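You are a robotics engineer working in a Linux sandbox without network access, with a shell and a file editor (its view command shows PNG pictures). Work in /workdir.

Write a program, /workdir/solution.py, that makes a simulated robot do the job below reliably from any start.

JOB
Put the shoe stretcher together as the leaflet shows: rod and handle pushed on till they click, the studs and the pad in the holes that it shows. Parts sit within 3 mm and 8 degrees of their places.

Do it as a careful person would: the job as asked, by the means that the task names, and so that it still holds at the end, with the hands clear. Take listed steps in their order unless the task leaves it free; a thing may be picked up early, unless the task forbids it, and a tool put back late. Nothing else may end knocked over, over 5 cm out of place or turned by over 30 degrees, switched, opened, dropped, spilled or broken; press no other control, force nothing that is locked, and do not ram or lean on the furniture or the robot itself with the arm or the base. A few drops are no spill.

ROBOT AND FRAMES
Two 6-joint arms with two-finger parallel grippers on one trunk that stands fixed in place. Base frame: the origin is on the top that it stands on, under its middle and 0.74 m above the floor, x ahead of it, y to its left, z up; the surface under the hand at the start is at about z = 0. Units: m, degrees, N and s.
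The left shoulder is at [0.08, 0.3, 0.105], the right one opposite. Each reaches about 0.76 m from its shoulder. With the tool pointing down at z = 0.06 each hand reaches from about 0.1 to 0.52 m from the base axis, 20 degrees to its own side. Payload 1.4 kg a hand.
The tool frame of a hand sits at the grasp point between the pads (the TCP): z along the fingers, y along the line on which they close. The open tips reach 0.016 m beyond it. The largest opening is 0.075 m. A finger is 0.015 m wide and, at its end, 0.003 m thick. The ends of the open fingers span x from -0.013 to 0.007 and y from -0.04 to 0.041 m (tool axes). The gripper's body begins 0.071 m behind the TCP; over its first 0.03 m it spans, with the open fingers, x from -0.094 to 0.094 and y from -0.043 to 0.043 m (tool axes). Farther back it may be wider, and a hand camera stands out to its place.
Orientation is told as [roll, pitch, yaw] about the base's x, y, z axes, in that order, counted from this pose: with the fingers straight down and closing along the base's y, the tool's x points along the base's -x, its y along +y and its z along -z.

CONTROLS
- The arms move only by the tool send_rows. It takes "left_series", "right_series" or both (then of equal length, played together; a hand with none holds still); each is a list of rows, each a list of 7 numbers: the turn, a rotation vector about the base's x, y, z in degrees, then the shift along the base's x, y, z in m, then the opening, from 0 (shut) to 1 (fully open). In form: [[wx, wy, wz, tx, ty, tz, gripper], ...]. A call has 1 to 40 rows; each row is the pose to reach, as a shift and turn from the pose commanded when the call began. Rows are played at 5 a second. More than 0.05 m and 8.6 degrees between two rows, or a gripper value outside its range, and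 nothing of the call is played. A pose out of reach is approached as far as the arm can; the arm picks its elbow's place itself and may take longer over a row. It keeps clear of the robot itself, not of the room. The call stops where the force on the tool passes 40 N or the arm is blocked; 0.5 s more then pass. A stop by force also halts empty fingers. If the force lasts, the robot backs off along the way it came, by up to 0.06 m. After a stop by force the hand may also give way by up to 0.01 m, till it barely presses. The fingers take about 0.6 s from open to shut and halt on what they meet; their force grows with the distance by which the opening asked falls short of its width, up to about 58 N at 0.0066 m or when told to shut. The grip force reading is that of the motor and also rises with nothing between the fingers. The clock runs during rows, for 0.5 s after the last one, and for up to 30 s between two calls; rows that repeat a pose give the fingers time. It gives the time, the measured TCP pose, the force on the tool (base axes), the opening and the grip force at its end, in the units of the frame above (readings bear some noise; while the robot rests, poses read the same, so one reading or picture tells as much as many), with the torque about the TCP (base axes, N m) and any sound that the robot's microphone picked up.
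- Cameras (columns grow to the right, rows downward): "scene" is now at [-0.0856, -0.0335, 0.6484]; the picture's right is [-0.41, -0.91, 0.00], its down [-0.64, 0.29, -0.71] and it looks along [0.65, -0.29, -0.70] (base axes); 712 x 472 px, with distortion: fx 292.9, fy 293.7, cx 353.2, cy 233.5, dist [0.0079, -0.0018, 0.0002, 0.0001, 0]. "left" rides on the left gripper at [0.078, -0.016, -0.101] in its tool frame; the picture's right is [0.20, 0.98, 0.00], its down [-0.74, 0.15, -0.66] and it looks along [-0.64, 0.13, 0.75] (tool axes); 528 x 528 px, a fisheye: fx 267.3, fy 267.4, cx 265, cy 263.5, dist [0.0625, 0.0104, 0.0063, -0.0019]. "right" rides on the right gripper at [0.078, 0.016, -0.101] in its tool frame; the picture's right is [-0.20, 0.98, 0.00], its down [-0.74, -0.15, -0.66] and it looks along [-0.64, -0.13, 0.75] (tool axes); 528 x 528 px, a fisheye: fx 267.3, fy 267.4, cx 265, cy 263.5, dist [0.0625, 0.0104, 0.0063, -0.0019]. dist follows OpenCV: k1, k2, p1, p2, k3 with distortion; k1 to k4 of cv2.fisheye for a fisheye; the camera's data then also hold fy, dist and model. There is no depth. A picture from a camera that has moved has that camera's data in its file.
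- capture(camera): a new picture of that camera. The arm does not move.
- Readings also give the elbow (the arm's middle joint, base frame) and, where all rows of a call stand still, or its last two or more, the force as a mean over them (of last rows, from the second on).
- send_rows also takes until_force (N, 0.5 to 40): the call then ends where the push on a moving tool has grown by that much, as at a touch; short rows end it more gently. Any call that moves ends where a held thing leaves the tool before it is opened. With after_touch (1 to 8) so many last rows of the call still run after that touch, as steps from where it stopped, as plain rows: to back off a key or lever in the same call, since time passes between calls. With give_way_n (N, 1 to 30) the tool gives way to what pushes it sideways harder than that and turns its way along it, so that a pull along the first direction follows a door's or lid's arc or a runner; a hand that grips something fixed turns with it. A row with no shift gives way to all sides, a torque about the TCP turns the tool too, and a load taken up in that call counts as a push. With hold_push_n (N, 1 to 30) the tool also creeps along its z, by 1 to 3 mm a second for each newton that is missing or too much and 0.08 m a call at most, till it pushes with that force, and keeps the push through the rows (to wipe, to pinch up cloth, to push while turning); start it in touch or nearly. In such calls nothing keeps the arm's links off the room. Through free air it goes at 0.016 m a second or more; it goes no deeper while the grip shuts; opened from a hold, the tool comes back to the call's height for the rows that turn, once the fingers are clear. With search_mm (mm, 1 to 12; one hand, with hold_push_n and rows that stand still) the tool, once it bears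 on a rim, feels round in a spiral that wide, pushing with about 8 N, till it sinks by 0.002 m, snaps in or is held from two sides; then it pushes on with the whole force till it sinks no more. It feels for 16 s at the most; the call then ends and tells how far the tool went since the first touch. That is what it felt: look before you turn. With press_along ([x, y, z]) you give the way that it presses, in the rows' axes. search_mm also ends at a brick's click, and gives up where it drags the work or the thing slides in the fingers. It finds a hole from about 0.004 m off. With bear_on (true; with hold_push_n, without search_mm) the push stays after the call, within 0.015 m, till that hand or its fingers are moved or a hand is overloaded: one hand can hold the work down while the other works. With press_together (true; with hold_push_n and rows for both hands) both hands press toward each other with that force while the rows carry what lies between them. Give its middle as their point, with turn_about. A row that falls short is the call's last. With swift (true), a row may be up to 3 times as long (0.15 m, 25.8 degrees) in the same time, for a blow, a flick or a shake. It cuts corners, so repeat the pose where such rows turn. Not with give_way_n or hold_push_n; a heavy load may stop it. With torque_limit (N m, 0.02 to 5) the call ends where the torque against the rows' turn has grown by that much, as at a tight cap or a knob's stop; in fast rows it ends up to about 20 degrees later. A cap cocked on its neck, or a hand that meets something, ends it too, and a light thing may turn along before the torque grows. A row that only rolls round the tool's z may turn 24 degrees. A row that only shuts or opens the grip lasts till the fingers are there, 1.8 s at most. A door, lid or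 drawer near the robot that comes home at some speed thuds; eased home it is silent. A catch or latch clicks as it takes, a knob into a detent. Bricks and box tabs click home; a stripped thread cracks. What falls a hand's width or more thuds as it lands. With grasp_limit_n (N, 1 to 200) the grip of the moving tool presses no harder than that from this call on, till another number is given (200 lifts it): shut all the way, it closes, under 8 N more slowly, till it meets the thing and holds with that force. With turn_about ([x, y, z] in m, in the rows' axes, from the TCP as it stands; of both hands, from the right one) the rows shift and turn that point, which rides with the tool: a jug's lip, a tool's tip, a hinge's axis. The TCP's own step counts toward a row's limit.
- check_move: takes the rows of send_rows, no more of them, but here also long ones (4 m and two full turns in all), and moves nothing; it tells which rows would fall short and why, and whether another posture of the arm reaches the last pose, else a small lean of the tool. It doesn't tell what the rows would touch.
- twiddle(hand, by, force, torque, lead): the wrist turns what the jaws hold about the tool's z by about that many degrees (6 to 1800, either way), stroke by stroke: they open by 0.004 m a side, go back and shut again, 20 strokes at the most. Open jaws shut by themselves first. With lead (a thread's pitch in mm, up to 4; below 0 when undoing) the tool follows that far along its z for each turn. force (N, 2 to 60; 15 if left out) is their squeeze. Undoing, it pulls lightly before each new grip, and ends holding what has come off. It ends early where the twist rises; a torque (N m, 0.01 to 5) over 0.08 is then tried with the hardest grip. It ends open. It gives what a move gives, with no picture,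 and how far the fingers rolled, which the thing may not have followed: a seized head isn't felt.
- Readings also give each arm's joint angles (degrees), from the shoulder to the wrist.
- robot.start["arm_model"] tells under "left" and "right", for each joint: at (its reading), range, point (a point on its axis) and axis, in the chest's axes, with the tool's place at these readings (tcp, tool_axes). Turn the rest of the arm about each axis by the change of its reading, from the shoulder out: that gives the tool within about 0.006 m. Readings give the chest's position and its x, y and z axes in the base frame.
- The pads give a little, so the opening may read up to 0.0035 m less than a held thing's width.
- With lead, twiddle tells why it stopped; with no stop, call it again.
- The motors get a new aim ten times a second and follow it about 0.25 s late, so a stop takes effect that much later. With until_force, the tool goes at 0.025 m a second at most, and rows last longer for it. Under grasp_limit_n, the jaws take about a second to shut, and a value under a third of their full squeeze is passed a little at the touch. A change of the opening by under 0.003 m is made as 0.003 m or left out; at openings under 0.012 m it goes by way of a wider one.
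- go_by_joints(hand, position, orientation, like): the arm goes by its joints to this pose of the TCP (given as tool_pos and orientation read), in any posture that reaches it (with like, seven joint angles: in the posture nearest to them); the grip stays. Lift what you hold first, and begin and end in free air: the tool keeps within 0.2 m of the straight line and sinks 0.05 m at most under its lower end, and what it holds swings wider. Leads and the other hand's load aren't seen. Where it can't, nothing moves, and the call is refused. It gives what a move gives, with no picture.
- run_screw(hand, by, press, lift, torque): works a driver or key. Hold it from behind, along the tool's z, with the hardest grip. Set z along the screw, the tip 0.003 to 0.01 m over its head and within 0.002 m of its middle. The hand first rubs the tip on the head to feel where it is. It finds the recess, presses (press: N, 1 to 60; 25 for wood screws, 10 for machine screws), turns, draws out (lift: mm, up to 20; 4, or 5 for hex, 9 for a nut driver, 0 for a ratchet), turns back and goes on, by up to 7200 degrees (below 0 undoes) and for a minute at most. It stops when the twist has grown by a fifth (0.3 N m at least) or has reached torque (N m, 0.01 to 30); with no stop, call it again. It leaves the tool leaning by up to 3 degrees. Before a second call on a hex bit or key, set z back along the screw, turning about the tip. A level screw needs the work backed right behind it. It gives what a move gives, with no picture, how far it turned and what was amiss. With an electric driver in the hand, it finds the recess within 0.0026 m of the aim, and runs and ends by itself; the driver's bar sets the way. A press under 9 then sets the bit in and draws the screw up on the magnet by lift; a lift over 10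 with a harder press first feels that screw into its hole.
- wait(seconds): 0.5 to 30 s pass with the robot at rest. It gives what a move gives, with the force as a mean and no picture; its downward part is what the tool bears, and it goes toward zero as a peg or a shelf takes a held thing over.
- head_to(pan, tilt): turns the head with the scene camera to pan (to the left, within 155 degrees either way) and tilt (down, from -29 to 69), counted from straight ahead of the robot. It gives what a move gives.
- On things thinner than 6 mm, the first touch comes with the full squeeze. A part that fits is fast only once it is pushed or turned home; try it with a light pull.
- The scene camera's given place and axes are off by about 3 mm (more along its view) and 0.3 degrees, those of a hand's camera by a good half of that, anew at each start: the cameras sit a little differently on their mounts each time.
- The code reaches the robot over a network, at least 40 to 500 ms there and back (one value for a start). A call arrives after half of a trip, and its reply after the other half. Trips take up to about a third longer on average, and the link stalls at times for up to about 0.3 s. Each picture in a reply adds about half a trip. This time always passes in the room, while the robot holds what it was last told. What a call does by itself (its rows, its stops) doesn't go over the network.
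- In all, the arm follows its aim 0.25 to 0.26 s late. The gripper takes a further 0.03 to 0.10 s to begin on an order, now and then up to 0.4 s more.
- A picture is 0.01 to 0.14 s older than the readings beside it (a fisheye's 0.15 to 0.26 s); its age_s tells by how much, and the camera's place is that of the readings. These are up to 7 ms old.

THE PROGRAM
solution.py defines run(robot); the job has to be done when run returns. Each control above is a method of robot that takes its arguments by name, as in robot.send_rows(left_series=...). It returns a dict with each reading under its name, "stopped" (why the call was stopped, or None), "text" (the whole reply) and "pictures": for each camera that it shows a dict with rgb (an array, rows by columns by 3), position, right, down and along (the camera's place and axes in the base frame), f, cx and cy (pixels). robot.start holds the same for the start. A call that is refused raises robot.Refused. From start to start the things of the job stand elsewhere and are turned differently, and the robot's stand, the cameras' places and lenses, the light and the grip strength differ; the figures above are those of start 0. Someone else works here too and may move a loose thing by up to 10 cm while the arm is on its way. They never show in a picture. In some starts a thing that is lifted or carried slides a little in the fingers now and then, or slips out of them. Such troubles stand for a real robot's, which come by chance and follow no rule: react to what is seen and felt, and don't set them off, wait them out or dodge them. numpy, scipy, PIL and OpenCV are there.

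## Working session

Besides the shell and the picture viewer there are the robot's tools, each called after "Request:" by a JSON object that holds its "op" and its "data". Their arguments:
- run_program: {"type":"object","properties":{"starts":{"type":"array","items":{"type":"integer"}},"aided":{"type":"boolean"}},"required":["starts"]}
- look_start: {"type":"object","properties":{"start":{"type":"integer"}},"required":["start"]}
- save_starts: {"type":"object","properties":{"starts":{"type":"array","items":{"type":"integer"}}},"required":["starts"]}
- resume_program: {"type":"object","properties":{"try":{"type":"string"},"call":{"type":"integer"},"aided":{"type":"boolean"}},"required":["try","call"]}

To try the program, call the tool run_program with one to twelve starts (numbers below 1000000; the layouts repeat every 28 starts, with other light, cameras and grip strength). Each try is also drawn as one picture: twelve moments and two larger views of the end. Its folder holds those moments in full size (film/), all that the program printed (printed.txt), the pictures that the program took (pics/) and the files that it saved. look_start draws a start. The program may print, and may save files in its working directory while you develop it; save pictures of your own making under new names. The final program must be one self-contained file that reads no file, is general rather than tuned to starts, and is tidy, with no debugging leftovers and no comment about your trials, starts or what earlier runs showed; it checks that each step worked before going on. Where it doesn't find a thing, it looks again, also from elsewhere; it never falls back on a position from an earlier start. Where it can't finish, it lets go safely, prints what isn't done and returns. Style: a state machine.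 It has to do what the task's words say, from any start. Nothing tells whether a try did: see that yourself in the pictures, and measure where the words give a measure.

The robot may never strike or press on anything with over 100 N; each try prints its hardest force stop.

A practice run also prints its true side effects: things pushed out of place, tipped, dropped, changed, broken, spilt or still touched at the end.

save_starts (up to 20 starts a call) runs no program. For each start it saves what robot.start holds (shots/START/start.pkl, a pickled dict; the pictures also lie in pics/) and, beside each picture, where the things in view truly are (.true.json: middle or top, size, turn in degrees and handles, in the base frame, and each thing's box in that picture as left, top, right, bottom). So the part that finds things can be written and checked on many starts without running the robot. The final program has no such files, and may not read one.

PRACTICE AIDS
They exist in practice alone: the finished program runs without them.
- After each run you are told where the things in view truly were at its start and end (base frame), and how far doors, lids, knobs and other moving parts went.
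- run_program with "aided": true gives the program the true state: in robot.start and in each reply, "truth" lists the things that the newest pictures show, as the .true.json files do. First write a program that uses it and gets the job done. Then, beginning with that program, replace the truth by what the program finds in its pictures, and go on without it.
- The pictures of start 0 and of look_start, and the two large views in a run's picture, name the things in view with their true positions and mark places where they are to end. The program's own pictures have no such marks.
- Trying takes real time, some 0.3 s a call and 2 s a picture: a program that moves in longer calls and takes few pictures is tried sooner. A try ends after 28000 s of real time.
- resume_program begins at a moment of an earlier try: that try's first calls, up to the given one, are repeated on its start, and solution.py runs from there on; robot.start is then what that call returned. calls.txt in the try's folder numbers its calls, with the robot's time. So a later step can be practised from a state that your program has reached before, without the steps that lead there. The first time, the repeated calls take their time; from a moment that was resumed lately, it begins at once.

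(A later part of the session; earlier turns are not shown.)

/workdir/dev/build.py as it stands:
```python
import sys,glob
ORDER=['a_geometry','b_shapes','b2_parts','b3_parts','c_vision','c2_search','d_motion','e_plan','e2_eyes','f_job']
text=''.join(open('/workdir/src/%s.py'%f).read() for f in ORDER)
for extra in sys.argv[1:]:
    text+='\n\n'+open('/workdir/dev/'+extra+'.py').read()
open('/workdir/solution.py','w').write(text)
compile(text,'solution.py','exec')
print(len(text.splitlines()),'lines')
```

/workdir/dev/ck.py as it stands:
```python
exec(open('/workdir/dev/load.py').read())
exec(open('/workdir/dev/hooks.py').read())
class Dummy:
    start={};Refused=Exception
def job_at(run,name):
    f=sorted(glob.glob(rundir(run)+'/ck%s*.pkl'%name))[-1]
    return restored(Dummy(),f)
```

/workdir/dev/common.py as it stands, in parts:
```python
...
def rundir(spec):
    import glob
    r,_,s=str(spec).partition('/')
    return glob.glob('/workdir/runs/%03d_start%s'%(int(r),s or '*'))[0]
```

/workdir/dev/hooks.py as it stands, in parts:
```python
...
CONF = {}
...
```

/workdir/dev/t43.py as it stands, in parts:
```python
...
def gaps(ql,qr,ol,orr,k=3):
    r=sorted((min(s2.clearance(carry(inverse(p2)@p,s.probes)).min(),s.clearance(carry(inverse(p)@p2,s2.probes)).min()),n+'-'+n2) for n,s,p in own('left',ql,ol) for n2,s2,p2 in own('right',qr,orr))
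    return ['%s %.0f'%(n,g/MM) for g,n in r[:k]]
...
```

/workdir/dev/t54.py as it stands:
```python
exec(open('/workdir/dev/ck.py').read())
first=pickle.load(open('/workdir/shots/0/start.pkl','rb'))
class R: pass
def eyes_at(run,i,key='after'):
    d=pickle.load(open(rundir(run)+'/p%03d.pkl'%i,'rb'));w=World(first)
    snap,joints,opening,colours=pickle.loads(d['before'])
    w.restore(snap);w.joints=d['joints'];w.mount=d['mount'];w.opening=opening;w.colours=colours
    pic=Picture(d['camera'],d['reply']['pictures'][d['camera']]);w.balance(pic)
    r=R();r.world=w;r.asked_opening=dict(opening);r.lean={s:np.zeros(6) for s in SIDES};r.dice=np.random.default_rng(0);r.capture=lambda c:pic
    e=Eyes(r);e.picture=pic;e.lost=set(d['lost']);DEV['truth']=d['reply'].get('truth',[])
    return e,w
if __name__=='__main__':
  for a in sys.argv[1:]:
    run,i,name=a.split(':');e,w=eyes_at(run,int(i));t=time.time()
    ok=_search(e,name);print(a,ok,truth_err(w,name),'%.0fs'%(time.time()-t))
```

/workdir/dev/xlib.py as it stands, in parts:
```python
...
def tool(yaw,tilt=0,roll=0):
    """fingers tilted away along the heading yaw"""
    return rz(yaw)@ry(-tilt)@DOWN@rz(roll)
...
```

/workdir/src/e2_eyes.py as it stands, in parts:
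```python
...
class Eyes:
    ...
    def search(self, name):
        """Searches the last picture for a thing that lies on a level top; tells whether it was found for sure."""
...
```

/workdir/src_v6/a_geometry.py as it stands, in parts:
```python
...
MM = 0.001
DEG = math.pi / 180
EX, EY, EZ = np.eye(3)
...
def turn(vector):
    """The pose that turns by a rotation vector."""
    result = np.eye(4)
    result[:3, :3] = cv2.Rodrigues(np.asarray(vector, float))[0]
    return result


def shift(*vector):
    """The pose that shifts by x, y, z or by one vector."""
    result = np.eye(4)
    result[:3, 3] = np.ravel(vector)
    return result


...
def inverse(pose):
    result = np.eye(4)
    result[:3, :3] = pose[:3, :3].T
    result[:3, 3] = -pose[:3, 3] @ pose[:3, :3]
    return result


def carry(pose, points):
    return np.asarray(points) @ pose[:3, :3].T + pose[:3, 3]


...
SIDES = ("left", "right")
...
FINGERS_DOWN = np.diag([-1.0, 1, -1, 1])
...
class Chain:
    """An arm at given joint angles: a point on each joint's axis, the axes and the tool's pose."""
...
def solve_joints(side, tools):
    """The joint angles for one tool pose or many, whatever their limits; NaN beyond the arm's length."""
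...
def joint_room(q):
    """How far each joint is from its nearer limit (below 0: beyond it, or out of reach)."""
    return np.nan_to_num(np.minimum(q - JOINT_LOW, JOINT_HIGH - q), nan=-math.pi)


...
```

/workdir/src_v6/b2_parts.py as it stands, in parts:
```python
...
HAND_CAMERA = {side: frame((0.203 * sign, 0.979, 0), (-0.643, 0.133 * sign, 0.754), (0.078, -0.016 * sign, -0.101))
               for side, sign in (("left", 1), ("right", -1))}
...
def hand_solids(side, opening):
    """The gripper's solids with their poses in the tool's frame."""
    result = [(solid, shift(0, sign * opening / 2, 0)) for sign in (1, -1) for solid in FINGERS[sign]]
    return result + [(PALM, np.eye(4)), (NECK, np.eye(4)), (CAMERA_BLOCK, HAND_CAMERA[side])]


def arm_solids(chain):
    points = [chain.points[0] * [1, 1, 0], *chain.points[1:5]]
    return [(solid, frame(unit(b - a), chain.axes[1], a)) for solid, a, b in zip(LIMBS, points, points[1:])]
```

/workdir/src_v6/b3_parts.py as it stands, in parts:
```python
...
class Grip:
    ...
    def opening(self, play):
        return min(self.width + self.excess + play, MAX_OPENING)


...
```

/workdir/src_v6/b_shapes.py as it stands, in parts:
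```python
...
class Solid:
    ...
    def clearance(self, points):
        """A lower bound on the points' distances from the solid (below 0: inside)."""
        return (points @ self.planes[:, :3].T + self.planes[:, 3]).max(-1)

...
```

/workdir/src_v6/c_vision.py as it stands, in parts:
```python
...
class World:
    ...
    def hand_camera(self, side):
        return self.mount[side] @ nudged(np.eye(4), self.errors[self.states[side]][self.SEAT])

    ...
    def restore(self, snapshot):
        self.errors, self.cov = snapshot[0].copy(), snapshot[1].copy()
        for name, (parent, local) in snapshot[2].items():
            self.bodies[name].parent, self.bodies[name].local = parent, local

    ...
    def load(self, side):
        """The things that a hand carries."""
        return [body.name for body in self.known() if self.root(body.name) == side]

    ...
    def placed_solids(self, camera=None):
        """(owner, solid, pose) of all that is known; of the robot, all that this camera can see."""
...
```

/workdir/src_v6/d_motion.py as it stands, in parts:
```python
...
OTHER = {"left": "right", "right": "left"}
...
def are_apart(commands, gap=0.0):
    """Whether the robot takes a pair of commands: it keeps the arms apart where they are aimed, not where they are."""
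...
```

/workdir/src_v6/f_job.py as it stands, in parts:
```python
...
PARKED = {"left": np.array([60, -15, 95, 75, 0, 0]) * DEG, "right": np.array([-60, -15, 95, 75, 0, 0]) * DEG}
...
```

View /workdir/v/a.png

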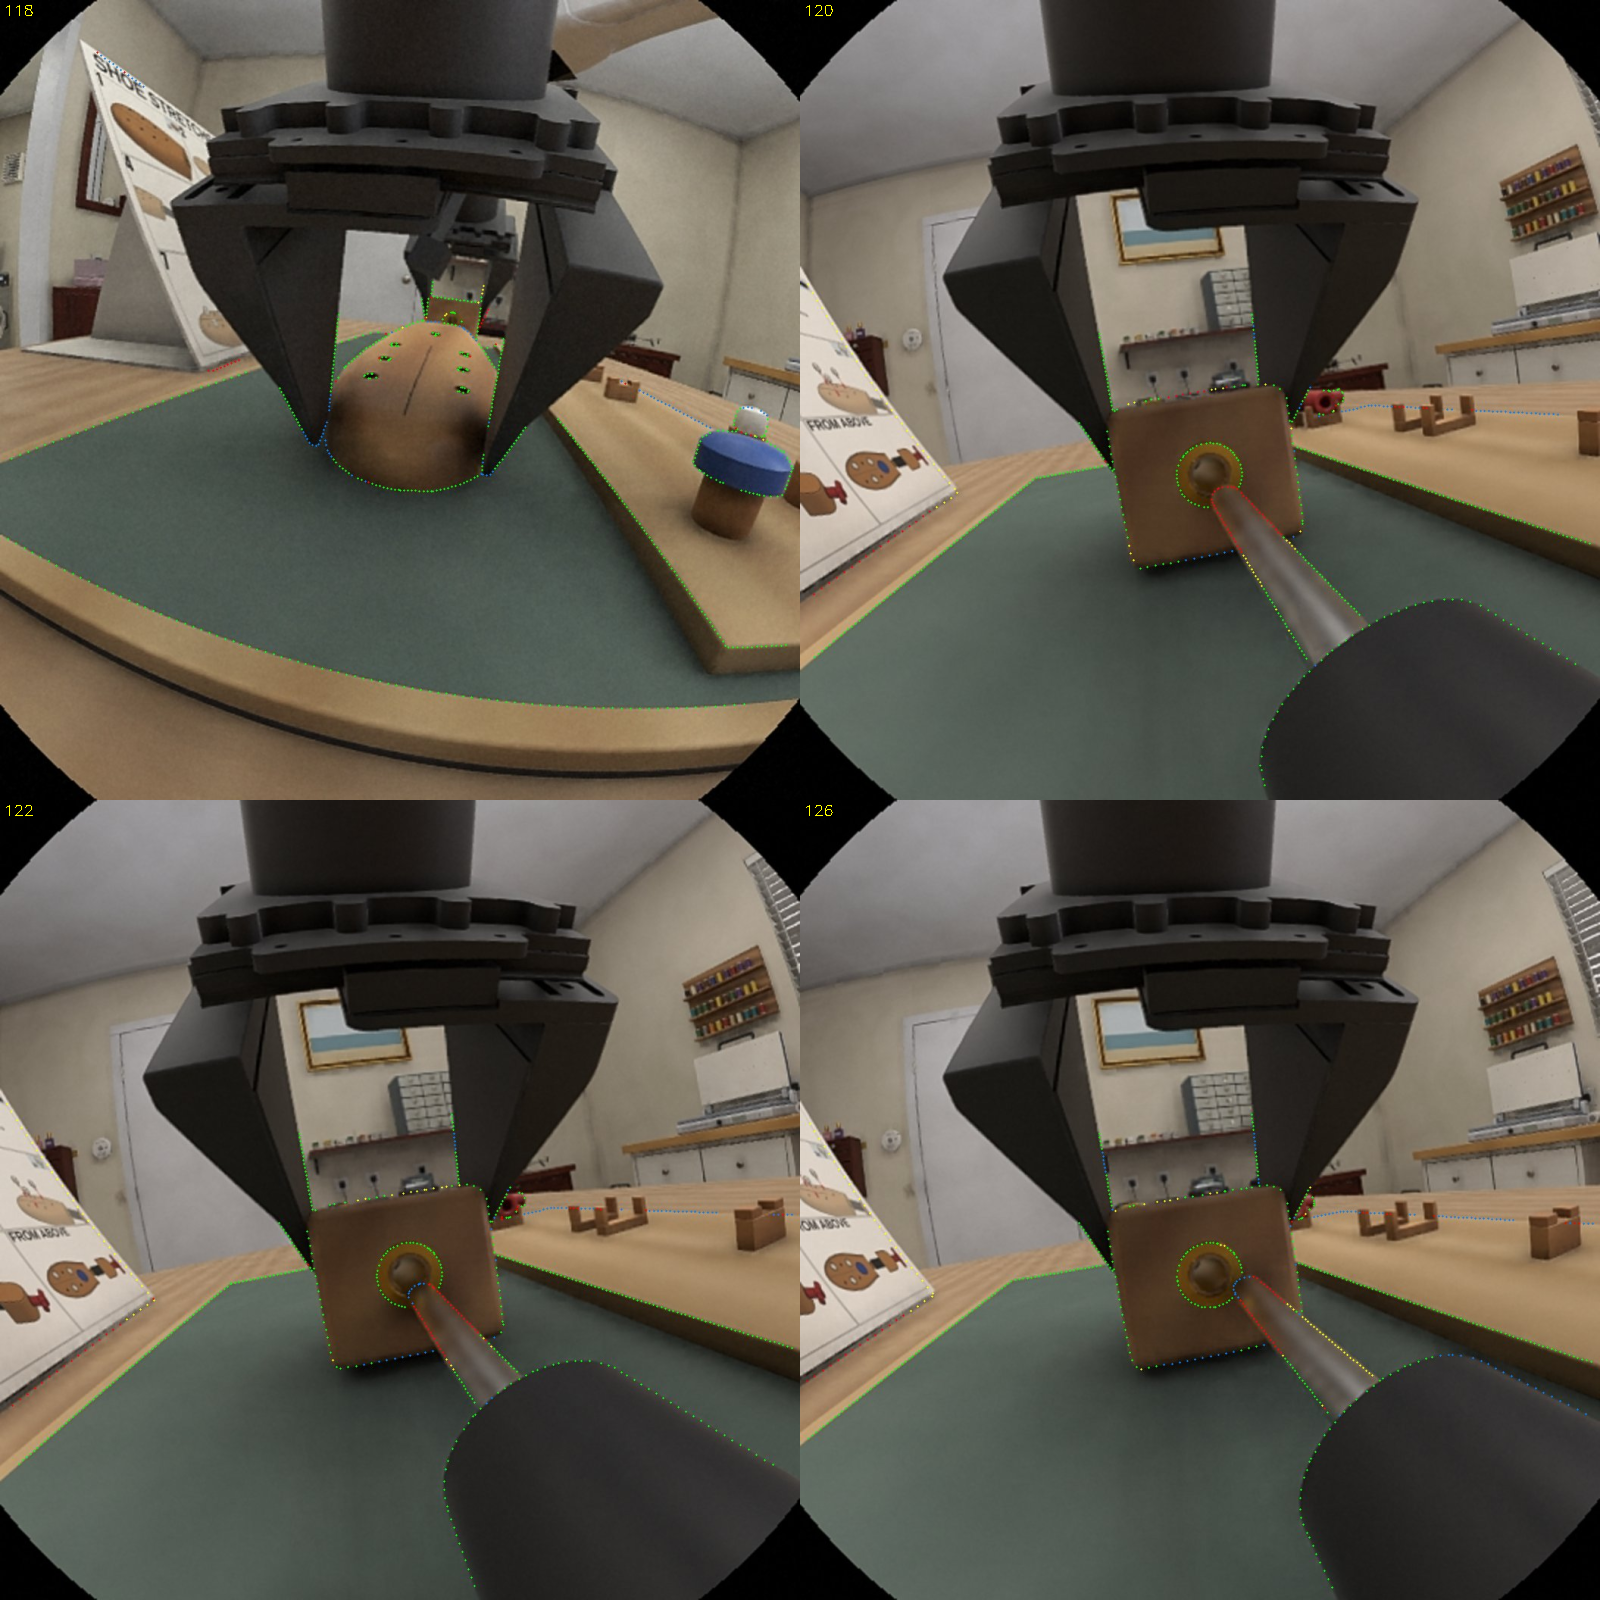

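```bash
cd /workdir && cat dev/t43.py; sed -n 93,113p src/b2_parts.py; cat > dev/t67.py <<'E'
import sys
args=sys.argv[1:]; sys.argv=sys.argv[:1]
exec(open('/workdir/dev/t54.py').read())
for a in args:
    run,i=a.split(':');e,w=eyes_at(run,int(i)+1)
    d=pickle.load(open(rundir(run)+'/p%03d.pkl'%int(i),'rb')); w.restore(d['after']); w.joints=d['joints']; side=d['camera']
    hand=w.pose(side); T=inverse(w.pose('toe'))
    out=[]
    for k,(solid,pose) in enumerate(hand_solids(side,w.opening[side])):
        for n,s2,p2 in w.placed_solids():
            if n in ('toe','spacer','rod','rack','board',OTHER[side]) and s2.opaque:
                g=min(s2.clearance(carry(inverse(p2)@hand@pose,solid.probes)).min(), solid.clearance(carry(inverse(hand@pose)@p2,s2.probes)).min())
                if g<0.012: out.append('%d-%s %.1f'%(k,n,g/MM))
    print(a,'cam in toe',(T@hand@w.hand_camera(side))[:3,3]/MM,out)
E
python3 dev/t67.py 29/406:119 29/406:120 29/406:121 29/406:122 29/406:123 29/406:126 29/406:130
```

```text
import sys
exec(open('/workdir/dev/ck.py').read())
def own(side,q,opening):
    ch=Chain(side,q)
    return [(n,s,ch.tool@p) for n,(s,p) in zip(['tip','root','tip','root','palm','neck','cam'],hand_solids(side,opening))]+[('limb%d'%i,s,p) for i,(s,p) in enumerate(arm_solids(ch))][1:]
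def gaps(ql,qr,ol,orr,k=3):
    r=sorted((min(s2.clearance(carry(inverse(p2)@p,s.probes)).min(),s.clearance(carry(inverse(p)@p2,s2.probes)).min()),n+'-'+n2) for n,s,p in own('left',ql,ol) for n2,s2,p2 in own('right',qr,orr))
    return ['%s %.0f'%(n,g/MM) for g,n in r[:k]]
if __name__=='__main__':
 for run,ck in (('25/4','090_SEAT'),('25/7','091_SEAT'),('25/20','058_SEAT'),('25/25','051_SEAT'),('25/13','049_SEAT'),('25/1','050_SEAT')):
    job,st=job_at(run,ck);w=job.world;rig=job.rig;side=job.leg.side
    seat=job.seat_pose('rod'); q=w.joints_for(side,job.goal(0))
    lean=lean_for(w,side,q,-seat[:3,0],seat[:3,3])
    f=job.fork
    print(run,'fork pitch %.0f'%(math.atan2(-f[0,2],-f[2,2])/DEG), 'flip',f[1,1]<0,'q',w.joints[job.holder]/DEG, 'grip',job.leg.grip.tool[:3,2])
    for F in (0,6,9,12,15,18,21,24,30):
        c={side:q+rig.bias[side]+F*lean, job.holder: rig.aim[job.holder]+rig.bias[job.holder]+job.holder_lean(F)[job.holder]}
        print('  ',F,gaps(c['left'],c['right'],w.opening['left'],w.opening['right']))
HAND_CAMERA = {side: frame((0.203 * sign, 0.979, 0), (-0.643, 0.133 * sign, 0.754), (0.078, -0.016 * sign, -0.101))
               for side, sign in (("left", 1), ("right", -1))}
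TABLE = Solid(box((-1000, 1500), (-1500, 1500), (-50, 0)))
STAND = [Solid(carry(UP, lathe([(0, 50), (60, 50), (110, 36)], 12)), margin=8),
         Solid(np.vstack([box((-25, 25), (-25, 25), (100,)), box((-250, -10), (-70, 70), (700,))]), margin=10),
         *[Solid(box((25, 96), (200 * sign, 400 * sign), (0, 8))) for sign in (1, -1)]]


def part_solids(name, pose):
    return [(solid, righted(pose) if solid.upright else pose) for solid in SHAPES[name]]


def hand_solids(side, opening):
    """The gripper's solids with their poses in the tool's frame."""
    result = [(solid, shift(0, sign * opening / 2, 0)) for sign in (1, -1) for solid in FINGERS[sign]]
    return result + [(PALM, np.eye(4)), (NECK, np.eye(4)), (CAMERA_BLOCK, HAND_CAMERA[side])]


def arm_solids(chain):
    points = [chain.points[0] * [1, 1, 0], *chain.points[1:5]]
    return [(solid, frame(unit(b - a), chain.axes[1], a)) for solid, a, b in zip(LIMBS, points, points[1:])]
29/406:119 cam in toe [30.6 14.7 42.4] []
29/406:120 cam in toe [24.4 13.9 28.9] ['6-toe -0.7', '6-rod 9.6', '6-spacer 5.9']
29/406:121 cam in toe [19.9 11.2 30.8] ['6-toe 0.8', '6-spacer 8.0']
29/406:122 cam in toe [14.1 14.3 30. ] ['6-toe -0.5', '6-rod 10.1', '6-spacer 6.6']
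29/406:123 cam in toe [12.9 22.1 26.7] ['6-toe -2.5', '6-rod 10.4', '6-spacer 7.3']
29/406:126 cam in toe [19.  18.4 28.4] ['6-toe -1.2', '6-rod 9.8', '6-spacer 6.8']
29/406:130 cam in toe [18.  17.8 28.7] ['6-toe -1.2', '6-rod 9.8', '6-spacer 6.9']
```

```bash
cd /workdir && cat > dev/t68.py <<'E'
import sys
args=sys.argv[1:]; sys.argv=sys.argv[:1]
__name__='x'
exec(open('/workdir/dev/t43.py').read())
for a in args:
    run,ck=a.split(':')
    job,st=job_at(run,ck);w=job.world;c=job.rig.command
    print(a,c['left']/DEG,c['right']/DEG,gaps(c['left'],c['right'],w.opening['left'],w.opening['right'],4),[g for g in range(0,60,2) if are_apart(c,g*MM)][-1:])
E
python3 dev/t68.py 29/406:280_LINE 29/406:284_REC 29/406:290_CHO 29/406:293_REC 29/406:296_CHO 29/406:299_REC 29/406:302_CHO 29/406:208_SEAT 29/406:206_ENG; grep -l "other arm" runs/02[5-9]_*/printed.txt
```

```text
29/406:280_LINE [-24.3  24.1  84.6  72.   10.6 101.3] [78.1 30.8 86.6 59.9 30.  86.2] ['limb2-limb2 51', 'limb1-limb2 53', 'limb1-limb3 63', 'palm-palm 68'] [50]
29/406:284_REC [-30.1  49.6  48.1  72.   -3.2 -25.3] [78.1 30.8 86.6 59.9 30.  86.2] ['limb2-limb2 32', 'limb1-limb2 33', 'limb1-limb3 41', 'limb2-limb3 47'] [32]
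29/406:290_CHO [-30.1  49.6  48.1  72.   -3.2 -25.3] [-60.  -14.9  94.8  74.9   0.    0. ] ['cam-limb1 251', 'limb1-limb2 281', 'tip-limb1 289', 'root-limb2 290'] [58]
29/406:293_REC [-30.1  49.6  48.1  72.   -3.2 -25.3] [57.9 17.9 81.6 77.  22.8 73.1] ['cam-tip 32', 'cam-root 34', 'limb2-root 40', 'limb3-root 44'] [58]
29/406:296_CHO [-30.1  49.6  48.1  72.   -3.2 -25.3] [-60.  -14.9  94.8  74.9   0.    0. ] ['cam-limb1 251', 'limb1-limb2 281', 'tip-limb1 289', 'root-limb2 290'] [58]
29/406:299_REC [-30.1  49.6  48.1  72.   -3.2 -25.3] [67.3 14.8 86.4 78.2 18.6 95.5] ['cam-palm 64', 'limb2-root 67', 'limb1-root 68', 'cam-tip 73'] [58]
29/406:302_CHO [-30.1  49.6  48.1  72.   -3.2 -25.3] [-60.  -14.9  94.8  74.9   0.    0. ] ['cam-limb1 251', 'limb1-limb2 281', 'tip-limb1 289', 'root-limb2 290'] [58]
29/406:208_SEAT [-19.2  46.9  61.2  63.4  30.  -15.8] [77.8 34.6 86.6 61.8 27.4 87.9] ['limb1-limb2 49', 'limb2-limb2 50', 'limb1-limb3 61', 'limb2-limb3 65'] [48]
29/406:206_ENG [-18.7  52.5  51.2  68.   30.  -15.4] [77.8 34.6 86.6 61.8 27.4 87.9] ['limb1-limb2 54', 'limb2-limb2 57', 'limb1-limb3 64', 'limb2-limb3 66'] [54]
runs/025_start25/printed.txt
runs/025_start4/printed.txt
runs/025_start7/printed.txt
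runs/026_start7/printed.txt
runs/027_start12/printed.txt
runs/027_start14/printed.txt
runs/027_start20/printed.txt
runs/027_start27/printed.txt
runs/028_start424/printed.txt
runs/029_start406/printed.txt
```

```bash
cd /workdir && cat > dev/t69.py <<'E'
import sys
sys.argv=sys.argv[:1]
__name__='x'
exec(open('/workdir/dev/t43.py').read())
for f in sorted(glob.glob('/workdir/runs/02[6-9]_*/printed.txt')):
    L=open(f).read().splitlines(); run=f.split('/')[-2]; run='%d/%s'%(int(run[:3]),run.split('start')[1])
    for i,l in enumerate(L):
        if 'meet the other arm' in l and i+2<len(L) and 'TROUBLE' in L[i+1]:
            n=int(re.search(r'\[(\d+)\]',l).group(1))
            try: job,st=job_at(run,'%03d_REC'%n)
            except Exception as e: print(run,n,'no ck'); continue
            w=job.world;c=job.rig.command
            print(run,n,re.findall(r'(\w+) hand out',l),re.findall(r'row (\d+):',l),re.findall(r'short by (.*?) degrees',l),'open',[round(w.opening[s]/MM) for s in SIDES],gaps(c['left'],c['right'],w.opening['left'],w.opening['right'],4))
            print('       measured',gaps(w.joints['left'],w.joints['right'],w.opening['left'],w.opening['right'],4), (w.joints['right']-c['right'])/DEG,(w.joints['left']-c['left'])/DEG)
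E
python3 dev/t69.py | cut -c1-210
```

```text
27/12 572 ['left'] ['6'] ['0.03 m and 2.0'] open [35, 62] ['root-limb1 47', 'root-limb1 50', 'palm-limb2 52', 'root-limb2 53']
       measured ['root-limb1 47', 'root-limb2 51', 'root-limb2 51', 'root-limb1 54'] [-0.4 -0.8  0.7 -0.  -0.7 -0.5] [ 0.5 -0.8  0.8 -1.1  0.5  0.6]
27/14 236 ['right'] ['3'] ['0.02 m and 1.0'] open [60, 75] ['limb2-root 34', 'cam-palm 39', 'cam-root 39', 'limb2-limb2 39']
       measured ['limb2-root 35', 'cam-root 41', 'cam-palm 41', 'limb2-palm 42'] [ 0.3  0.8 -0.4 -0.1  0.4  0.3] [ 0.3  0.4  0.7 -0.5  0.1  0.3]
27/14 237 ['right'] ['1'] ['0.013 m and 2.0'] open [60, 75] ['limb2-root 34', 'cam-palm 39', 'cam-root 39', 'limb2-limb2 39']
       measured ['limb2-root 34', 'cam-root 40', 'cam-palm 41', 'limb2-limb2 41'] [ 0.2  0.8 -0.4 -0.1  0.3  0.2] [ 0.2  0.3  0.7 -0.5  0.   0.3]
27/27 172 ['left'] ['4'] ['0.011 m and 0.0'] open [70, 56] ['limb1-limb2 24', 'limb2-limb2 27', 'limb1-limb3 39', 'limb2-limb3 44']
       measured ['limb1-limb2 27', 'limb2-limb2 29', 'limb1-limb3 41', 'limb2-limb3 46'] [ 0.  -0.2  0.5 -0.2 -0.6 -0.3] [ 0.3 -0.2  0.7 -0.7  0.1  0.5]
27/27 173 ['left'] ['1'] ['0.01 m and 0.0'] open [70, 56] ['limb1-limb2 24', 'limb2-limb2 27', 'limb1-limb3 39', 'limb2-limb3 44']
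       measured ['limb1-limb2 27', 'limb2-limb2 29', 'limb1-limb3 41', 'limb2-limb3 46'] [ 0.  -0.2  0.5 -0.2 -0.6 -0.3] [ 0.3 -0.1  0.6 -0.6  0.1  0.5]
27/27 174 ['left'] ['1'] ['0.011 m and 0.0'] open [70, 56] ['limb1-limb2 24', 'limb2-limb2 27', 'limb1-limb3 39', 'limb2-limb3 44']
       measured ['limb1-limb2 27', 'limb2-limb2 29', 'limb1-limb3 41', 'limb2-limb3 46'] [ 0.  -0.2  0.5 -0.2 -0.6 -0.3] [ 0.3 -0.1  0.6 -0.6  0.1  0.5]
27/27 175 ['left'] ['1'] ['0.01 m and 0.0'] open [70, 56] ['limb1-limb2 24', 'limb2-limb2 27', 'limb1-limb3 39', 'limb2-limb3 44']
       measured ['limb1-limb2 27', 'limb2-limb2 29', 'limb1-limb3 41', 'limb2-limb3 46'] [ 0.  -0.2  0.5 -0.2 -0.6 -0.3] [ 0.3 -0.1  0.6 -0.6  0.1  0.5]
27/27 176 ['left'] ['1'] ['0.01 m and 0.0'] open [70, 56] ['limb1-limb2 24', 'limb2-limb2 27', 'limb1-limb3 39', 'limb2-limb3 44']
       measured ['limb1-limb2 27', 'limb2-limb2 29', 'limb1-limb3 41', 'limb2-limb3 46'] [ 0.  -0.2  0.5 -0.2 -0.6 -0.3] [ 0.3 -0.1  0.6 -0.6  0.1  0.5]
27/27 177 ['left'] ['1'] ['0.011 m and 0.0'] open [70, 56] ['limb1-limb2 24', 'limb2-limb2 27', 'limb1-limb3 39', 'limb2-limb3 44']
       measured ['limb1-limb2 27', 'limb2-limb2 29', 'limb1-limb3 41', 'limb2-limb3 46'] [ 0.  -0.2  0.5 -0.2 -0.6 -0.3] [ 0.3 -0.1  0.6 -0.6  0.1  0.5]
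27/27 178 ['left'] ['1'] ['0.009 m and 0.0'] open [70, 56] ['limb1-limb2 24', 'limb2-limb2 27', 'limb1-limb3 38', 'limb2-limb3 44']
       measured ['limb1-limb2 27', 'limb2-limb2 29', 'limb1-limb3 41', 'limb2-limb3 46'] [ 0.  -0.2  0.5 -0.2 -0.6 -0.3] [ 0.4 -0.1  0.7 -0.8  0.1  0.6]
27/27 179 ['left'] ['1'] ['0.011 m and 0.0'] open [70, 56] ['limb1-limb2 24', 'limb2-limb2 27', 'limb1-limb3 38', 'limb2-limb3 44']
       measured ['limb1-limb2 26', 'limb2-limb2 29', 'limb1-limb3 41', 'limb2-limb3 46'] [ 0.  -0.2  0.5 -0.2 -0.6 -0.3] [ 0.4 -0.1  0.7 -0.8  0.1  0.6]
29/406 284 ['left'] ['1'] ['0.005 m and 0.0'] open [51, 56] ['limb2-limb2 32', 'limb1-limb2 33', 'limb1-limb3 41', 'limb2-limb3 47']
       measured ['limb2-limb2 33', 'limb1-limb2 33', 'limb1-limb3 42', 'limb1-palm 46'] [-0.   0.1 -0.1  0.1 -0.1 -0.1] [ 0.1  0.6 -0.5  0.6  0.2 -0.1]
29/406 293 ['right'] ['8'] ['0.021 m and 2.0'] open [51, 75] ['cam-tip 32', 'cam-root 34', 'limb2-root 40', 'limb3-root 44']
       measured ['cam-tip 30', 'cam-root 34', 'limb2-root 39', 'limb3-root 45'] [-0.9 -0.5  0.4  0.5 -0.  -0.3] [ 0.   0.7 -0.7  0.7  0.1 -0.1]
29/406 299 ['right'] ['22'] ['0.005 m and 1.0'] open [51, 75] ['cam-palm 64', 'limb2-root 67', 'limb1-root 68', 'cam-tip 73']
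       measured ['cam-palm 64', 'limb1-root 70', 'limb2-root 71', 'cam-tip 73'] [-0.4 -0.6  0.6 -0.1 -0.5 -0. ] [ 0.   0.7 -0.7  0.7  0.2 -0.1]
```

```bash
cd /workdir && cat > dev/t70.py <<'E'
import sys
sys.argv=sys.argv[:1]
exec(open('/workdir/dev/ck.py').read())
def segs(side,q):
    ch=Chain(side,q);p=ch.points;T=ch.tool
    return dict(U=(p[1],p[2]),F=(p[2],p[3]),W=(p[3],p[4]),N=(p[4],carry(T,[-.044,0,-.07])),T=(carry(T,[0,0,-.07]),T[:3,3]),C=(carry(T,HAND_CAMERA[side][:3,3]),)*2)
t=np.linspace(0,1,25)[:,None]
def dist(a,b):
    A=a[0]+t*(a[1]-a[0]);B=b[0]+t*(b[1]-b[0]);return np.linalg.norm(A[:,None]-B,axis=-1).min()
def table(c):
    a,b=segs('left',c['left']),segs('right',c['right']);r={}
    for m in a:
        for n in b:
            k=''.join(sorted(m+n));r[k]=min(r.get(k,9),dist(a[m],b[n]))
    return r
best={}
for f in sorted(glob.glob('/workdir/runs/02[6-9]_*/ck*.pkl')):
    try: c=pickle.load(open(f,'rb'))['rig']['command']
    except Exception as e: continue
    if 'RECOVER' in f or 'CHOOSE' in f or 'PLAN' in f or 'MAKE' in f: continue
    for k,v in table(c).items():
        if v<best.get(k,(9,))[0]: best[k]=(v,f[14:])
print({k:round(v[0]/MM) for k,v in best.items()})
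for run,n in (('27/12',572),('27/14',236),('27/27',172),('29/406',284),('29/406',293),('29/406',299)):
    job,st=job_at(run,'%03d_REC'%n);r=table(job.rig.command)
    print(run,n,{k:round(v/MM) for k,v in sorted(r.items(),key=lambda e:e[1]-best[e[0]][0])[:7]})
E
python3 dev/t70.py
```

```text
{'UU': 361, 'FU': 132, 'UW': 132, 'NU': 149, 'TU': 171, 'CU': 159, 'FF': 115, 'FW': 115, 'FN': 147, 'FT': 191, 'CF': 152, 'WW': 132, 'NW': 148, 'TW': 179, 'CW': 115, 'NN': 151, 'NT': 121, 'CN': 38, 'TT': 152, 'CT': 77, 'CC': 164}
27/12 572 {'FN': 158, 'FT': 223, 'NU': 187, 'FW': 158, 'UW': 187, 'FF': 173, 'FU': 199}
27/14 236 {'FN': 151, 'CU': 167, 'TU': 184, 'FT': 204, 'NU': 163, 'UW': 160, 'FW': 147}
27/27 172 {'NU': 141, 'FU': 133, 'UW': 133, 'UU': 369, 'TU': 182, 'CU': 175, 'FN': 165}
29/406 284 {'NU': 138, 'CU': 162, 'TU': 174, 'UW': 137, 'FU': 141, 'FN': 162, 'UU': 377}
29/406 293 {'FT': 190, 'FN': 161, 'CU': 185, 'TU': 207, 'CF': 191, 'NU': 188, 'CT': 117}
29/406 299 {'FT': 197, 'CU': 166, 'TU': 195, 'FN': 180, 'NU': 186, 'CF': 192, 'UW': 187}
```

```bash
cd /workdir && cp dev/CONF.py dev/CONF_std.py && cat > dev/CONF.py <<'E'
def probe(job,state):
    rig,w=job.rig,job.world
    rng=np.random.default_rng(1); out=[]
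    def random_q(side):
        while True:
            p=[rng.uniform(.15,.58),rng.uniform(-.12,.14),rng.uniform(.03,.2)]
            T=shift(p)@turn(rng.uniform(-70,70)*DEG*EZ)@turn(-rng.uniform(-20,55)*DEG*EY)@FINGERS_DOWN@turn(rng.choice([0,0,0,math.pi])*EZ)
            q=solve_joints(side,T)
            if joint_room(q).min()>8*DEG: return q
    def gap(c):
        for g in (0.09,0.06,0.03,0.0):
            if are_apart(c,g): return g
        return -1
    start={s:w.joints[s] for s in SIDES}
    t0=time.time(); shown=0
    while len(out)<500 and time.time()-t0<420:
        side=SIDES[len(out)%2]; o=OTHER[side]
        c={s:random_q(s) for s in SIDES}
        if gap(c) not in (0.0,-1): continue
        far=None
        for f in np.arange(.1,.7,.05):
            q=c[side]+f*(PARKED[side]-c[side])
            if are_apart({side:q,o:c[o]},0.1): far=q;break
        if far is None: continue
        way=list(np.linspace(far,c[side],22))
        A=list(np.linspace(start[side],PARKED[side],4)[1:])+[PARKED[side]]*6+list(np.linspace(PARKED[side],far,8)[1:-1])+way
        B=[start[o]]*3+list(np.linspace(start[o],c[o],7)[1:])+[c[o]]*(6+len(way))
        grips={s:float(rng.choice([0.1,0.7,1])) for s in SIDES}
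        rows={s+'_series':[r[:6]+[grips[s]] for r in rig.rows(s,x)] for s,x in ((side,A),(o,B))}
        try: r=job.rig.robot.r.check_move(**rows)
        except Exception as e:
            if shown<6: print('refused',e); shown+=1
            continue
        if len(out)<4: print(r['text'][:900])
        out.append(dict(side=side,A=A,B=B,text=r['text'],grips=grips))
    pickle.dump(out,open('probe.pkl','wb')); print(len(out))
CONF.update(main=probe)
E
python3 dev/build.py hooks
```

```text
2626 lines
```

Request:
{"op": "run_program", "data": {"starts": [3], "aided": true}}

```text
start 3: the program ran to its end; ended at 85 s after 500 calls; force stops 0; side effects: none; picture: runs/030_start3/film.png
truly, at the start (base frame, m): stretcher toe block middle [0.34, -0.206, 0.031], turned 81.0 degrees; length spacer middle [0.201, -0.485, 0.035], turned -90.0 degrees; stretcher heel block middle [0.346, -0.627, 0.032], turned -163.0 degrees; bunion stud middle [0.18, -0.09, 0.032], turned -90.0 degrees; bunion stud middle [0.18, -0.138, 0.032], turned -90.0 degrees; bunion stud middle [0.18, -0.186, 0.032], turned -90.0 degrees; instep pad middle [0.24, -0.115, 0.032], turned -90.0 degrees; stretcher rod middle [0.201, -0.335, 0.033], turned 180.0 degrees; stretcher handle middle [0.225, -0.589, 0.034], turned 84.0 degrees; shoe stretcher project board middle [0.3, -0.35, 0.005], turned -90.0 degrees; shoe stretcher leaflet middle [0.58, -0.345, 0.133], turned -90.0 degrees; parts rack middle [0.21, -0.35, 0.021], turned -90.0 degrees
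truly, at the end (base frame, m): stretcher toe block middle [0.34, -0.206, 0.031], turned 81.0 degrees; length spacer middle [0.201, -0.485, 0.035], turned -90.0 degrees; stretcher heel block middle [0.346, -0.627, 0.032], turned -163.0 degrees; bunion stud middle [0.18, -0.09, 0.032], turned -90.0 degrees; bunion stud middle [0.18, -0.138, 0.032], turned -90.0 degrees; bunion stud middle [0.18, -0.186, 0.032], turned -90.0 degrees; instep pad middle [0.24, -0.115, 0.032], turned -90.0 degrees; stretcher rod middle [0.201, -0.335, 0.033], turned 180.0 degrees; stretcher handle middle [0.225, -0.589, 0.034], turned 84.0 degrees; shoe stretcher project board middle [0.3, -0.35, 0.005], turned -90.0 degrees; shoe stretcher leaflet middle [0.58, -0.345, 0.133], turned -90.0 degrees; parts rack middle [0.21, -0.35, 0.021], turned -90.0 degrees
left hand would fall short: row 34, 35, 36, 37 (row 34: the arm would meet the other arm; short by 0.007 m and 2.0 degrees; another posture of the arm reaches the last pose)
right hand would fall short: row 23, 24, 25, 26, 27, 28, 29, 30, 31, 32, 33, 34, 35, 36, 37 (row 23: the arm would meet the other arm; short by 0.008 m and 1.0 degrees; another posture of the arm reaches the last pose)
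left hand would fall short: row 24, 25, 26, 27, 28, 29, 30, 31, 32, 33, 34, 35, 36, 37 (row 24: the arm would meet the other arm; short by 0.005 m and 0.0 degrees; another posture of the arm reaches the last pose)
right hand would fall short: row 35, 36, 37 (row 35: the arm would meet the other arm; short by 0.015 m and 2.0 degrees; another posture of the arm reaches the last pose)
500
```

```bash
cd /workdir && cp dev/CONF_std.py dev/CONF.py && cat > dev/t71.py <<'E'
exec(open('/workdir/dev/load.py').read())
D=pickle.load(open('/workdir/runs/030_start3/probe.pkl','rb'))
S=[];kinds=collections.Counter()
for d in D:
    m=re.findall(r'(\w+) hand would fall short.*?\(row (\d+): (.*?); short by ([\d.]+) m',d['text'])
    side=d['side']
    if not m: kinds['free']+=1; continue
    kinds[(len(m),m[0][2],m[0][0]==side)]+=1
    if len(m)==1 and 'other arm' in m[0][2] and m[0][0]==side and int(m[0][1])>16:
        r=int(m[0][1]);a,b=d['A'][r-2],d['A'][r-1]
        L=np.linalg.norm((Chain(side,a).tool-Chain(side,b).tool)[:3,3]);f=min(float(m[0][3])/L,1)
        S.append(({side:b+(a-b)*f,OTHER[side]:d['B'][-1]},d['grips'],side,f,L))
print(kinds,len(S)); pickle.dump(S,open('/workdir/dev/probe.pkl','wb'))
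print(np.histogram([s[3] for s in S],10,(0,1))[0],np.percentile([s[4] for s in S],[10,50,90]))
def pts(side,q):
    ch=Chain(side,q);p=ch.points;T=ch.tool
    return dict(s=p[1],e=p[2],w=p[3],c=p[4],f=carry(T,[-.044,0,-.1]),g=carry(T,[0,0,-.07]),t=T[:3,3],k=carry(T,HAND_CAMERA[side][:3,3]))
t=np.linspace(0,1,21)[:,None]
names=['se','ew','wc','ec','et','cf','ct','wt','gt','kk','ft']
rows=[]
for c,g,side,f,L in S:
    P={s:pts(s,c[s]) for s in SIDES}
    seg={s:{n:P[s][n[0]]+t*(P[s][n[1]]-P[s][n[0]]) for n in names} for s in SIDES}
    rows.append({(m,n):np.linalg.norm(seg[side][m][:,None]-seg[OTHER[side]][n],axis=-1).min() for m in names for n in names})
res=[]
for k in rows[0]:
    v=np.sort([r[k] for r in rows])/MM; res.append((v[25]-v[2],k,v[[0,2,10,25,50,100]]))
for r in sorted(res,key=lambda r:r[0])[:25]: print(r[1],r[2].round())
E
python3 dev/t71.py
```

```text
Counter({(1, 'the arm would meet the other arm', True): 434, 'free': 58, (2, 'joint 4 at its end (1 is at the shoulder)', False): 2, (2, "the arm would meet the robot's body", False): 2, (1, "the arm would meet the robot's body", False): 1, (1, 'joint 6 at its end (1 is at the shoulder)', False): 1, (2, 'the arm would meet the other arm', True): 1, (1, 'joint 4 at its end (1 is at the shoulder)', False): 1}) 434
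[  0   4  26  32  48  28  40  36  41 179] [0.01 0.01 0.02]
('ew', 'cf') [ 97. 107. 116. 121. 131. 145.]
('wc', 'cf') [ 94.  96. 106. 111. 118. 127.]
('wt', 'ec') [ 83. 101. 111. 116. 123. 134.]
('ew', 'ct') [ 97. 108. 119. 125. 134. 148.]
('ew', 'ec') [ 97. 108. 120. 127. 136. 149.]
('wc', 'ft') [ 92.  94. 104. 113. 121. 131.]
('ct', 'ec') [ 89.  96. 109. 115. 121. 129.]
('wc', 'ec') [ 95. 104. 115. 124. 128. 134.]
('ec', 'ft') [ 77.  86.  94. 105. 115. 124.]
('wc', 'ct') [ 95.  96. 109. 116. 122. 129.]
('cf', 'ct') [ 68.  81.  94. 101. 111. 121.]
('kk', 'wc') [ 49.  63.  69.  83.  99. 118.]
('cf', 'gt') [ 68.  84.  97. 105. 120. 139.]
('cf', 'ec') [ 90.  97. 109. 118. 124. 130.]
('kk', 'ec') [ 49.  64.  75.  85.  98. 118.]
('ft', 'wc') [ 96.  98. 112. 119. 127. 139.]
('gt', 'ec') [ 90. 100. 115. 123. 131. 142.]
('ft', 'ec') [ 95.  96. 111. 119. 126. 139.]
('ec', 'ct') [ 76.  81.  95. 104. 113. 124.]
('cf', 'wt') [ 67.  76.  90. 100. 111. 122.]
('ec', 'cf') [ 76.  77.  91. 101. 110. 121.]
('wt', 'wc') [ 83.  89. 102. 113. 121. 131.]
('ew', 'ft') [108. 109. 120. 134. 147. 165.]
('wc', 'wt') [ 73.  85.  96. 109. 121. 130.]
('ct', 'wc') [ 79.  89. 108. 114. 120. 128.]
```

```bash
cd /workdir && cat > dev/t72.py <<'E'
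exec(open('/workdir/dev/load.py').read())
from scipy.optimize import least_squares
S=pickle.load(open('/workdir/dev/probe.pkl','rb'))
P={s:np.array([Chain(s,c[s]).points[1:5] for c,*_ in S]) for s in SIDES}
T={s:np.array([Chain(s,c[s]).tool for c,*_ in S]) for s in SIDES}
G={s:np.array([g[s] for _,g,*_ in S]) for s in SIDES}
def spheres(s,p,nh):
    t=np.linspace(0,1,9)[None,:,None]; out=[];rad=[]
    for i,n in enumerate((9,9,3)):
        t=np.linspace(0,1,n)[None,:,None]
        out.append(P[s][:,i,None]+t*(P[s][:,i+1]-P[s][:,i])[:,None]); rad+=list(np.linspace(p[2*i],p[2*i+1],n))
    for k in range(nh):
        x,y,z,r=p[6+4*k:10+4*k]
        for sg in (1,-1):
            out.append((T[s][:,:3,:3]@(np.array([x,y*sg,z])*MM)+T[s][:,:3,3])[:,None]); rad.append(r)
    return np.concatenate(out,1),np.array(rad)*MM
def gaps(p,nh,arg=False):
    (a,ra),(b,rb)=spheres('left',p,nh),spheres('right',p,nh)
    d=(np.linalg.norm(a[:,:,None]-b[:,None],axis=-1)-ra[:,None]-rb).reshape(len(S),-1)
    return (d.argmin(1),len(ra)) if arg else d.min(1)/MM
rng=np.random.default_rng(0)
for nh in (1,2,3,4):
    best=None
    for tr in range(5):
        p0=np.r_[[60]*6,np.c_[rng.uniform(-50,20,nh),rng.uniform(0,30,nh),np.linspace(-90,-20,nh)+rng.normal(0,15,nh),[55]*nh].ravel()]
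        r=least_squares(lambda p:np.r_[gaps(p,nh),.02*(p-p0)],p0,loss='soft_l1',f_scale=5,max_nfev=40)
        if best is None or r.cost<best.cost: best=r
    g=gaps(best.x,nh);print(nh,best.x.round(),'rms',g.std().round(1),np.percentile(g,[0,2,10,50,90,98,100]).round())
def own(side,q,opening):
    ch=Chain(side,q)
    return [(s,ch.tool@p) for (s,p) in hand_solids(side,opening)]+arm_solids(ch)[1:]
g=[min(min(s2.clearance(carry(inverse(p2)@p,s.probes)).min(),s.clearance(carry(inverse(p)@p2,s2.probes)).min()) for s,p in own('left',c['left'],gr['left']*.075) for s2,p2 in own('right',c['right'],gr['right']*.075))/MM for c,gr,*_ in S]
print('my solids',np.percentile(g,[0,2,10,50,90,98,100]).round())
E
time python3 dev/t72.py
```

```text
1 [ 205. -111.  103. -155.   64.   67.  -31.  -74.  -53.   18.] rms 22.3 [-71. -42. -22.   0.  25.  67. 107.]
2 [ -73.  101.   75.   25.   25.   67.  121.   63. -105.   -3.  -31.   75.  -50.   20.] rms 14.2 [-38. -31. -18.  -0.  17.  30.  56.]
3 [  13.   99.   52.   44.   20.   67.  146.   40. -121.  -13.  -36.   74.  -56.   17.  128.  177.  -52.   25.] rms 13.4 [-39. -31. -18.   0.  15.  27.  54.]
4 [  89.    5.   77.  -34.   43.   64.  146.   50.   -4.   16.   -7.  -77.  -44.   17. -237.   75.  -72.   18.  -63.   43.  -61.    8.] rms 12.7 [-42. -29. -14.  -0.  16.  29.  53.]
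my solids [-40. -18. -13.  10.  35.  45.  55.]
real	2m12.041s
user	1m57.822s
sys	0m26.731s
```

```bash
cd /workdir && cat > dev/t73.py <<'E'
exec(open('/workdir/dev/load.py').read())
S=pickle.load(open('/workdir/dev/probe.pkl','rb'))
N=['tip','root','tip','root','palm','neck','cam','U','F','W']
def own(side,q,opening):
    ch=Chain(side,q)
    return [(s,ch.tool@p) for (s,p) in hand_solids(side,opening)]+arm_solids(ch)[1:]
R=collections.defaultdict(list)
for c,gr,side,f,L in S:
    A,B=own(side,c[side],gr[side]*.075),own(OTHER[side],c[OTHER[side]],gr[OTHER[side]]*.075)
    g,k=min((min(s2.clearance(carry(inverse(p2)@p,s.probes)).min(),s.clearance(carry(inverse(p)@p2,s2.probes)).min()),tuple(sorted((N[i],N[j])))) for i,(s,p) in enumerate(A) for j,(s2,p2) in enumerate(B))
    R[k].append(g/MM)
for k,v in sorted(R.items(),key=lambda e:-len(e[1])): print(k,len(v),np.percentile(v,[0,25,50,75,100]).round())
E
python3 dev/t73.py; cat > dev/t74.py <<'E'
exec(open('/workdir/dev/load.py').read())
from scipy.optimize import least_squares
S=pickle.load(open('/workdir/dev/probe.pkl','rb'))
P={s:np.array([Chain(s,c[s]).points[1:5] for c,*_ in S]) for s in SIDES}
T={s:np.array([Chain(s,c[s]).tool for c,*_ in S]) for s in SIDES}
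def segd(a,b,c,d):
    u,v,w=b-a,d-c,a-c
    A,B,C,D,E=(u*u).sum(-1)+1e-12,(u*v).sum(-1),(v*v).sum(-1)+1e-12,(u*w).sum(-1),(v*w).sum(-1)
    s=np.clip((B*E-C*D)/(A*C-B*B+1e-15),0,1);t=np.clip((B*s+E)/C,0,1);s=np.clip((B*t-D)/A,0,1)
    return np.linalg.norm(w+s[...,None]*u-t[...,None]*v,axis=-1)
def caps(s,p):
    a=[P[s][:,i] for i in range(3)];b=[P[s][:,i+1] for i in range(3)];r=list(p[:3])
    for k in p[3:].reshape(-1,7):
        a.append(T[s][:,:3,:3]@(k[:3]*MM)+T[s][:,:3,3]);b.append(T[s][:,:3,:3]@(k[3:6]*MM)+T[s][:,:3,3]);r.append(k[6])
    return np.stack(a,1),np.stack(b,1),np.array(r)*MM
def gaps(p,full=False):
    (a,b,r),(c,d,q)=caps('left',p),caps('right',p)
    g=(segd(a[:,:,None],b[:,:,None],c[:,None],d[:,None])-r[:,None]-q)/MM
    return g if full else g.min((1,2))
if __name__=='__main__':
  for init in ([-44,0,-166,-44,0,-70,55, -44,-70,-70,-44,70,-70,30],
             [-44,0,-166,-44,0,-70,55, -44,-70,-70,-44,70,-70,30, -20,0,-70,0,0,0,30],
             [-44,0,-166,-44,0,-70,55, -70,0,-85,70,0,-85,40, -20,0,-70,0,0,0,30],
             [-44,0,-166,-44,0,-70,55, -44,-70,-70,-44,70,-70,30, -30,40,-70,0,40,0,20, -30,-40,-70,0,-40,0,20, -20,0,-110,78,0,-110,20]):
    p0=np.array([55,55,55]+init,float)
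    r=least_squares(lambda p:np.r_[gaps(p),.03*(p-p0)],p0,loss='soft_l1',f_scale=5,max_nfev=60)
    g=gaps(r.x);print(r.x[:3].round(),r.x[3:].reshape(-1,7).round().tolist(),'rms',g.std().round(1),np.percentile(g,[0,2,10,50,90,98,100]).round())
E
python3 dev/t74.py
```

```text
('palm', 'root') 62 [-17. -12.   2.  16.  38.]
('W', 'root') 44 [-11.   3.  17.  24.  52.]
('W', 'palm') 43 [-13.   1.  11.  18.  55.]
('W', 'cam') 41 [-19.   5.  21.  34.  46.]
('root', 'root') 39 [-12.   2.  12.  26.  45.]
('F', 'W') 28 [-36.   9.  22.  31.  53.]
('cam', 'palm') 26 [-17. -13.   3.  12.  44.]
('palm', 'palm') 25 [-17. -14.  -6.  11.  35.]
('cam', 'root') 21 [-13. -10.   9.  17.  40.]
('F', 'F') 18 [-40. -10.   7.  28.  50.]
('F', 'root') 18 [-6. 12. 21. 28. 54.]
('root', 'tip') 11 [-11.  -1.  21.  30.  42.]
('F', 'palm') 10 [-11.   2.   9.  34.  40.]
('palm', 'tip') 9 [-17. -13.  -7.   6.  14.]
('cam', 'cam') 8 [ 1.  8. 13. 19. 30.]
('F', 'cam') 6 [-4. -2.  0.  7. 41.]
('cam', 'neck') 5 [-21. -18. -18. -18. -17.]
('cam', 'tip') 5 [-6. -2.  9. 12. 16.]
('W', 'tip') 4 [ 2. 10. 14. 17. 21.]
('W', 'W') 4 [20. 28. 31. 34. 37.]
('neck', 'palm') 3 [-21. -19. -17.  14.  45.]
('U', 'root') 2 [21. 24. 28. 31. 34.]
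('U', 'W') 1 [31. 31. 31. 31. 31.]
('F', 'U') 1 [17. 17. 17. 17. 17.]
[94. 49. 66.] [[-79.0, 37.0, -95.0, 131.0, -3.0, -78.0, 13.0], [-19.0, -98.0, -43.0, -42.0, 87.0, -89.0, 3.0]] rms 18.0 [-59. -47. -21.  -0.  20.  39.  52.]
[89. 51. 63.] [[29.0, -57.0, -136.0, -108.0, 27.0, -71.0, -1.0], [-32.0, -97.0, -59.0, -33.0, 87.0, -99.0, 7.0], [-68.0, 3.0, -41.0, 173.0, -12.0, -14.0, 13.0]] rms 16.7 [-58. -41. -21.   0.  18.  38.  51.]
[ 93.  48. -27.] [[-51.0, -9.0, -173.0, -52.0, 7.0, -176.0, 60.0], [-53.0, 85.0, -62.0, 130.0, -16.0, -119.0, 11.0], [-139.0, -129.0, 181.0, -1.0, -84.0, -44.0, 8.0]] rms 15.0 [-54. -35. -17.  -0.  18.  32.  48.]
[98.  8. 65.] [[-34.0, 21.0, -151.0, -62.0, -51.0, -52.0, 4.0], [-26.0, -97.0, -50.0, -51.0, 97.0, -50.0, 5.0], [-19.0, 36.0, -75.0, 35.0, 80.0, 54.0, -31.0], [96.0, -113.0, -186.0, 69.0, -101.0, 43.0, -42.0], [26.0, 54.0, -100.0, 156.0, -25.0, -106.0, 3.0]] rms 16.1 [-62. -43. -20.  -0.  16.  30.  52.]
```

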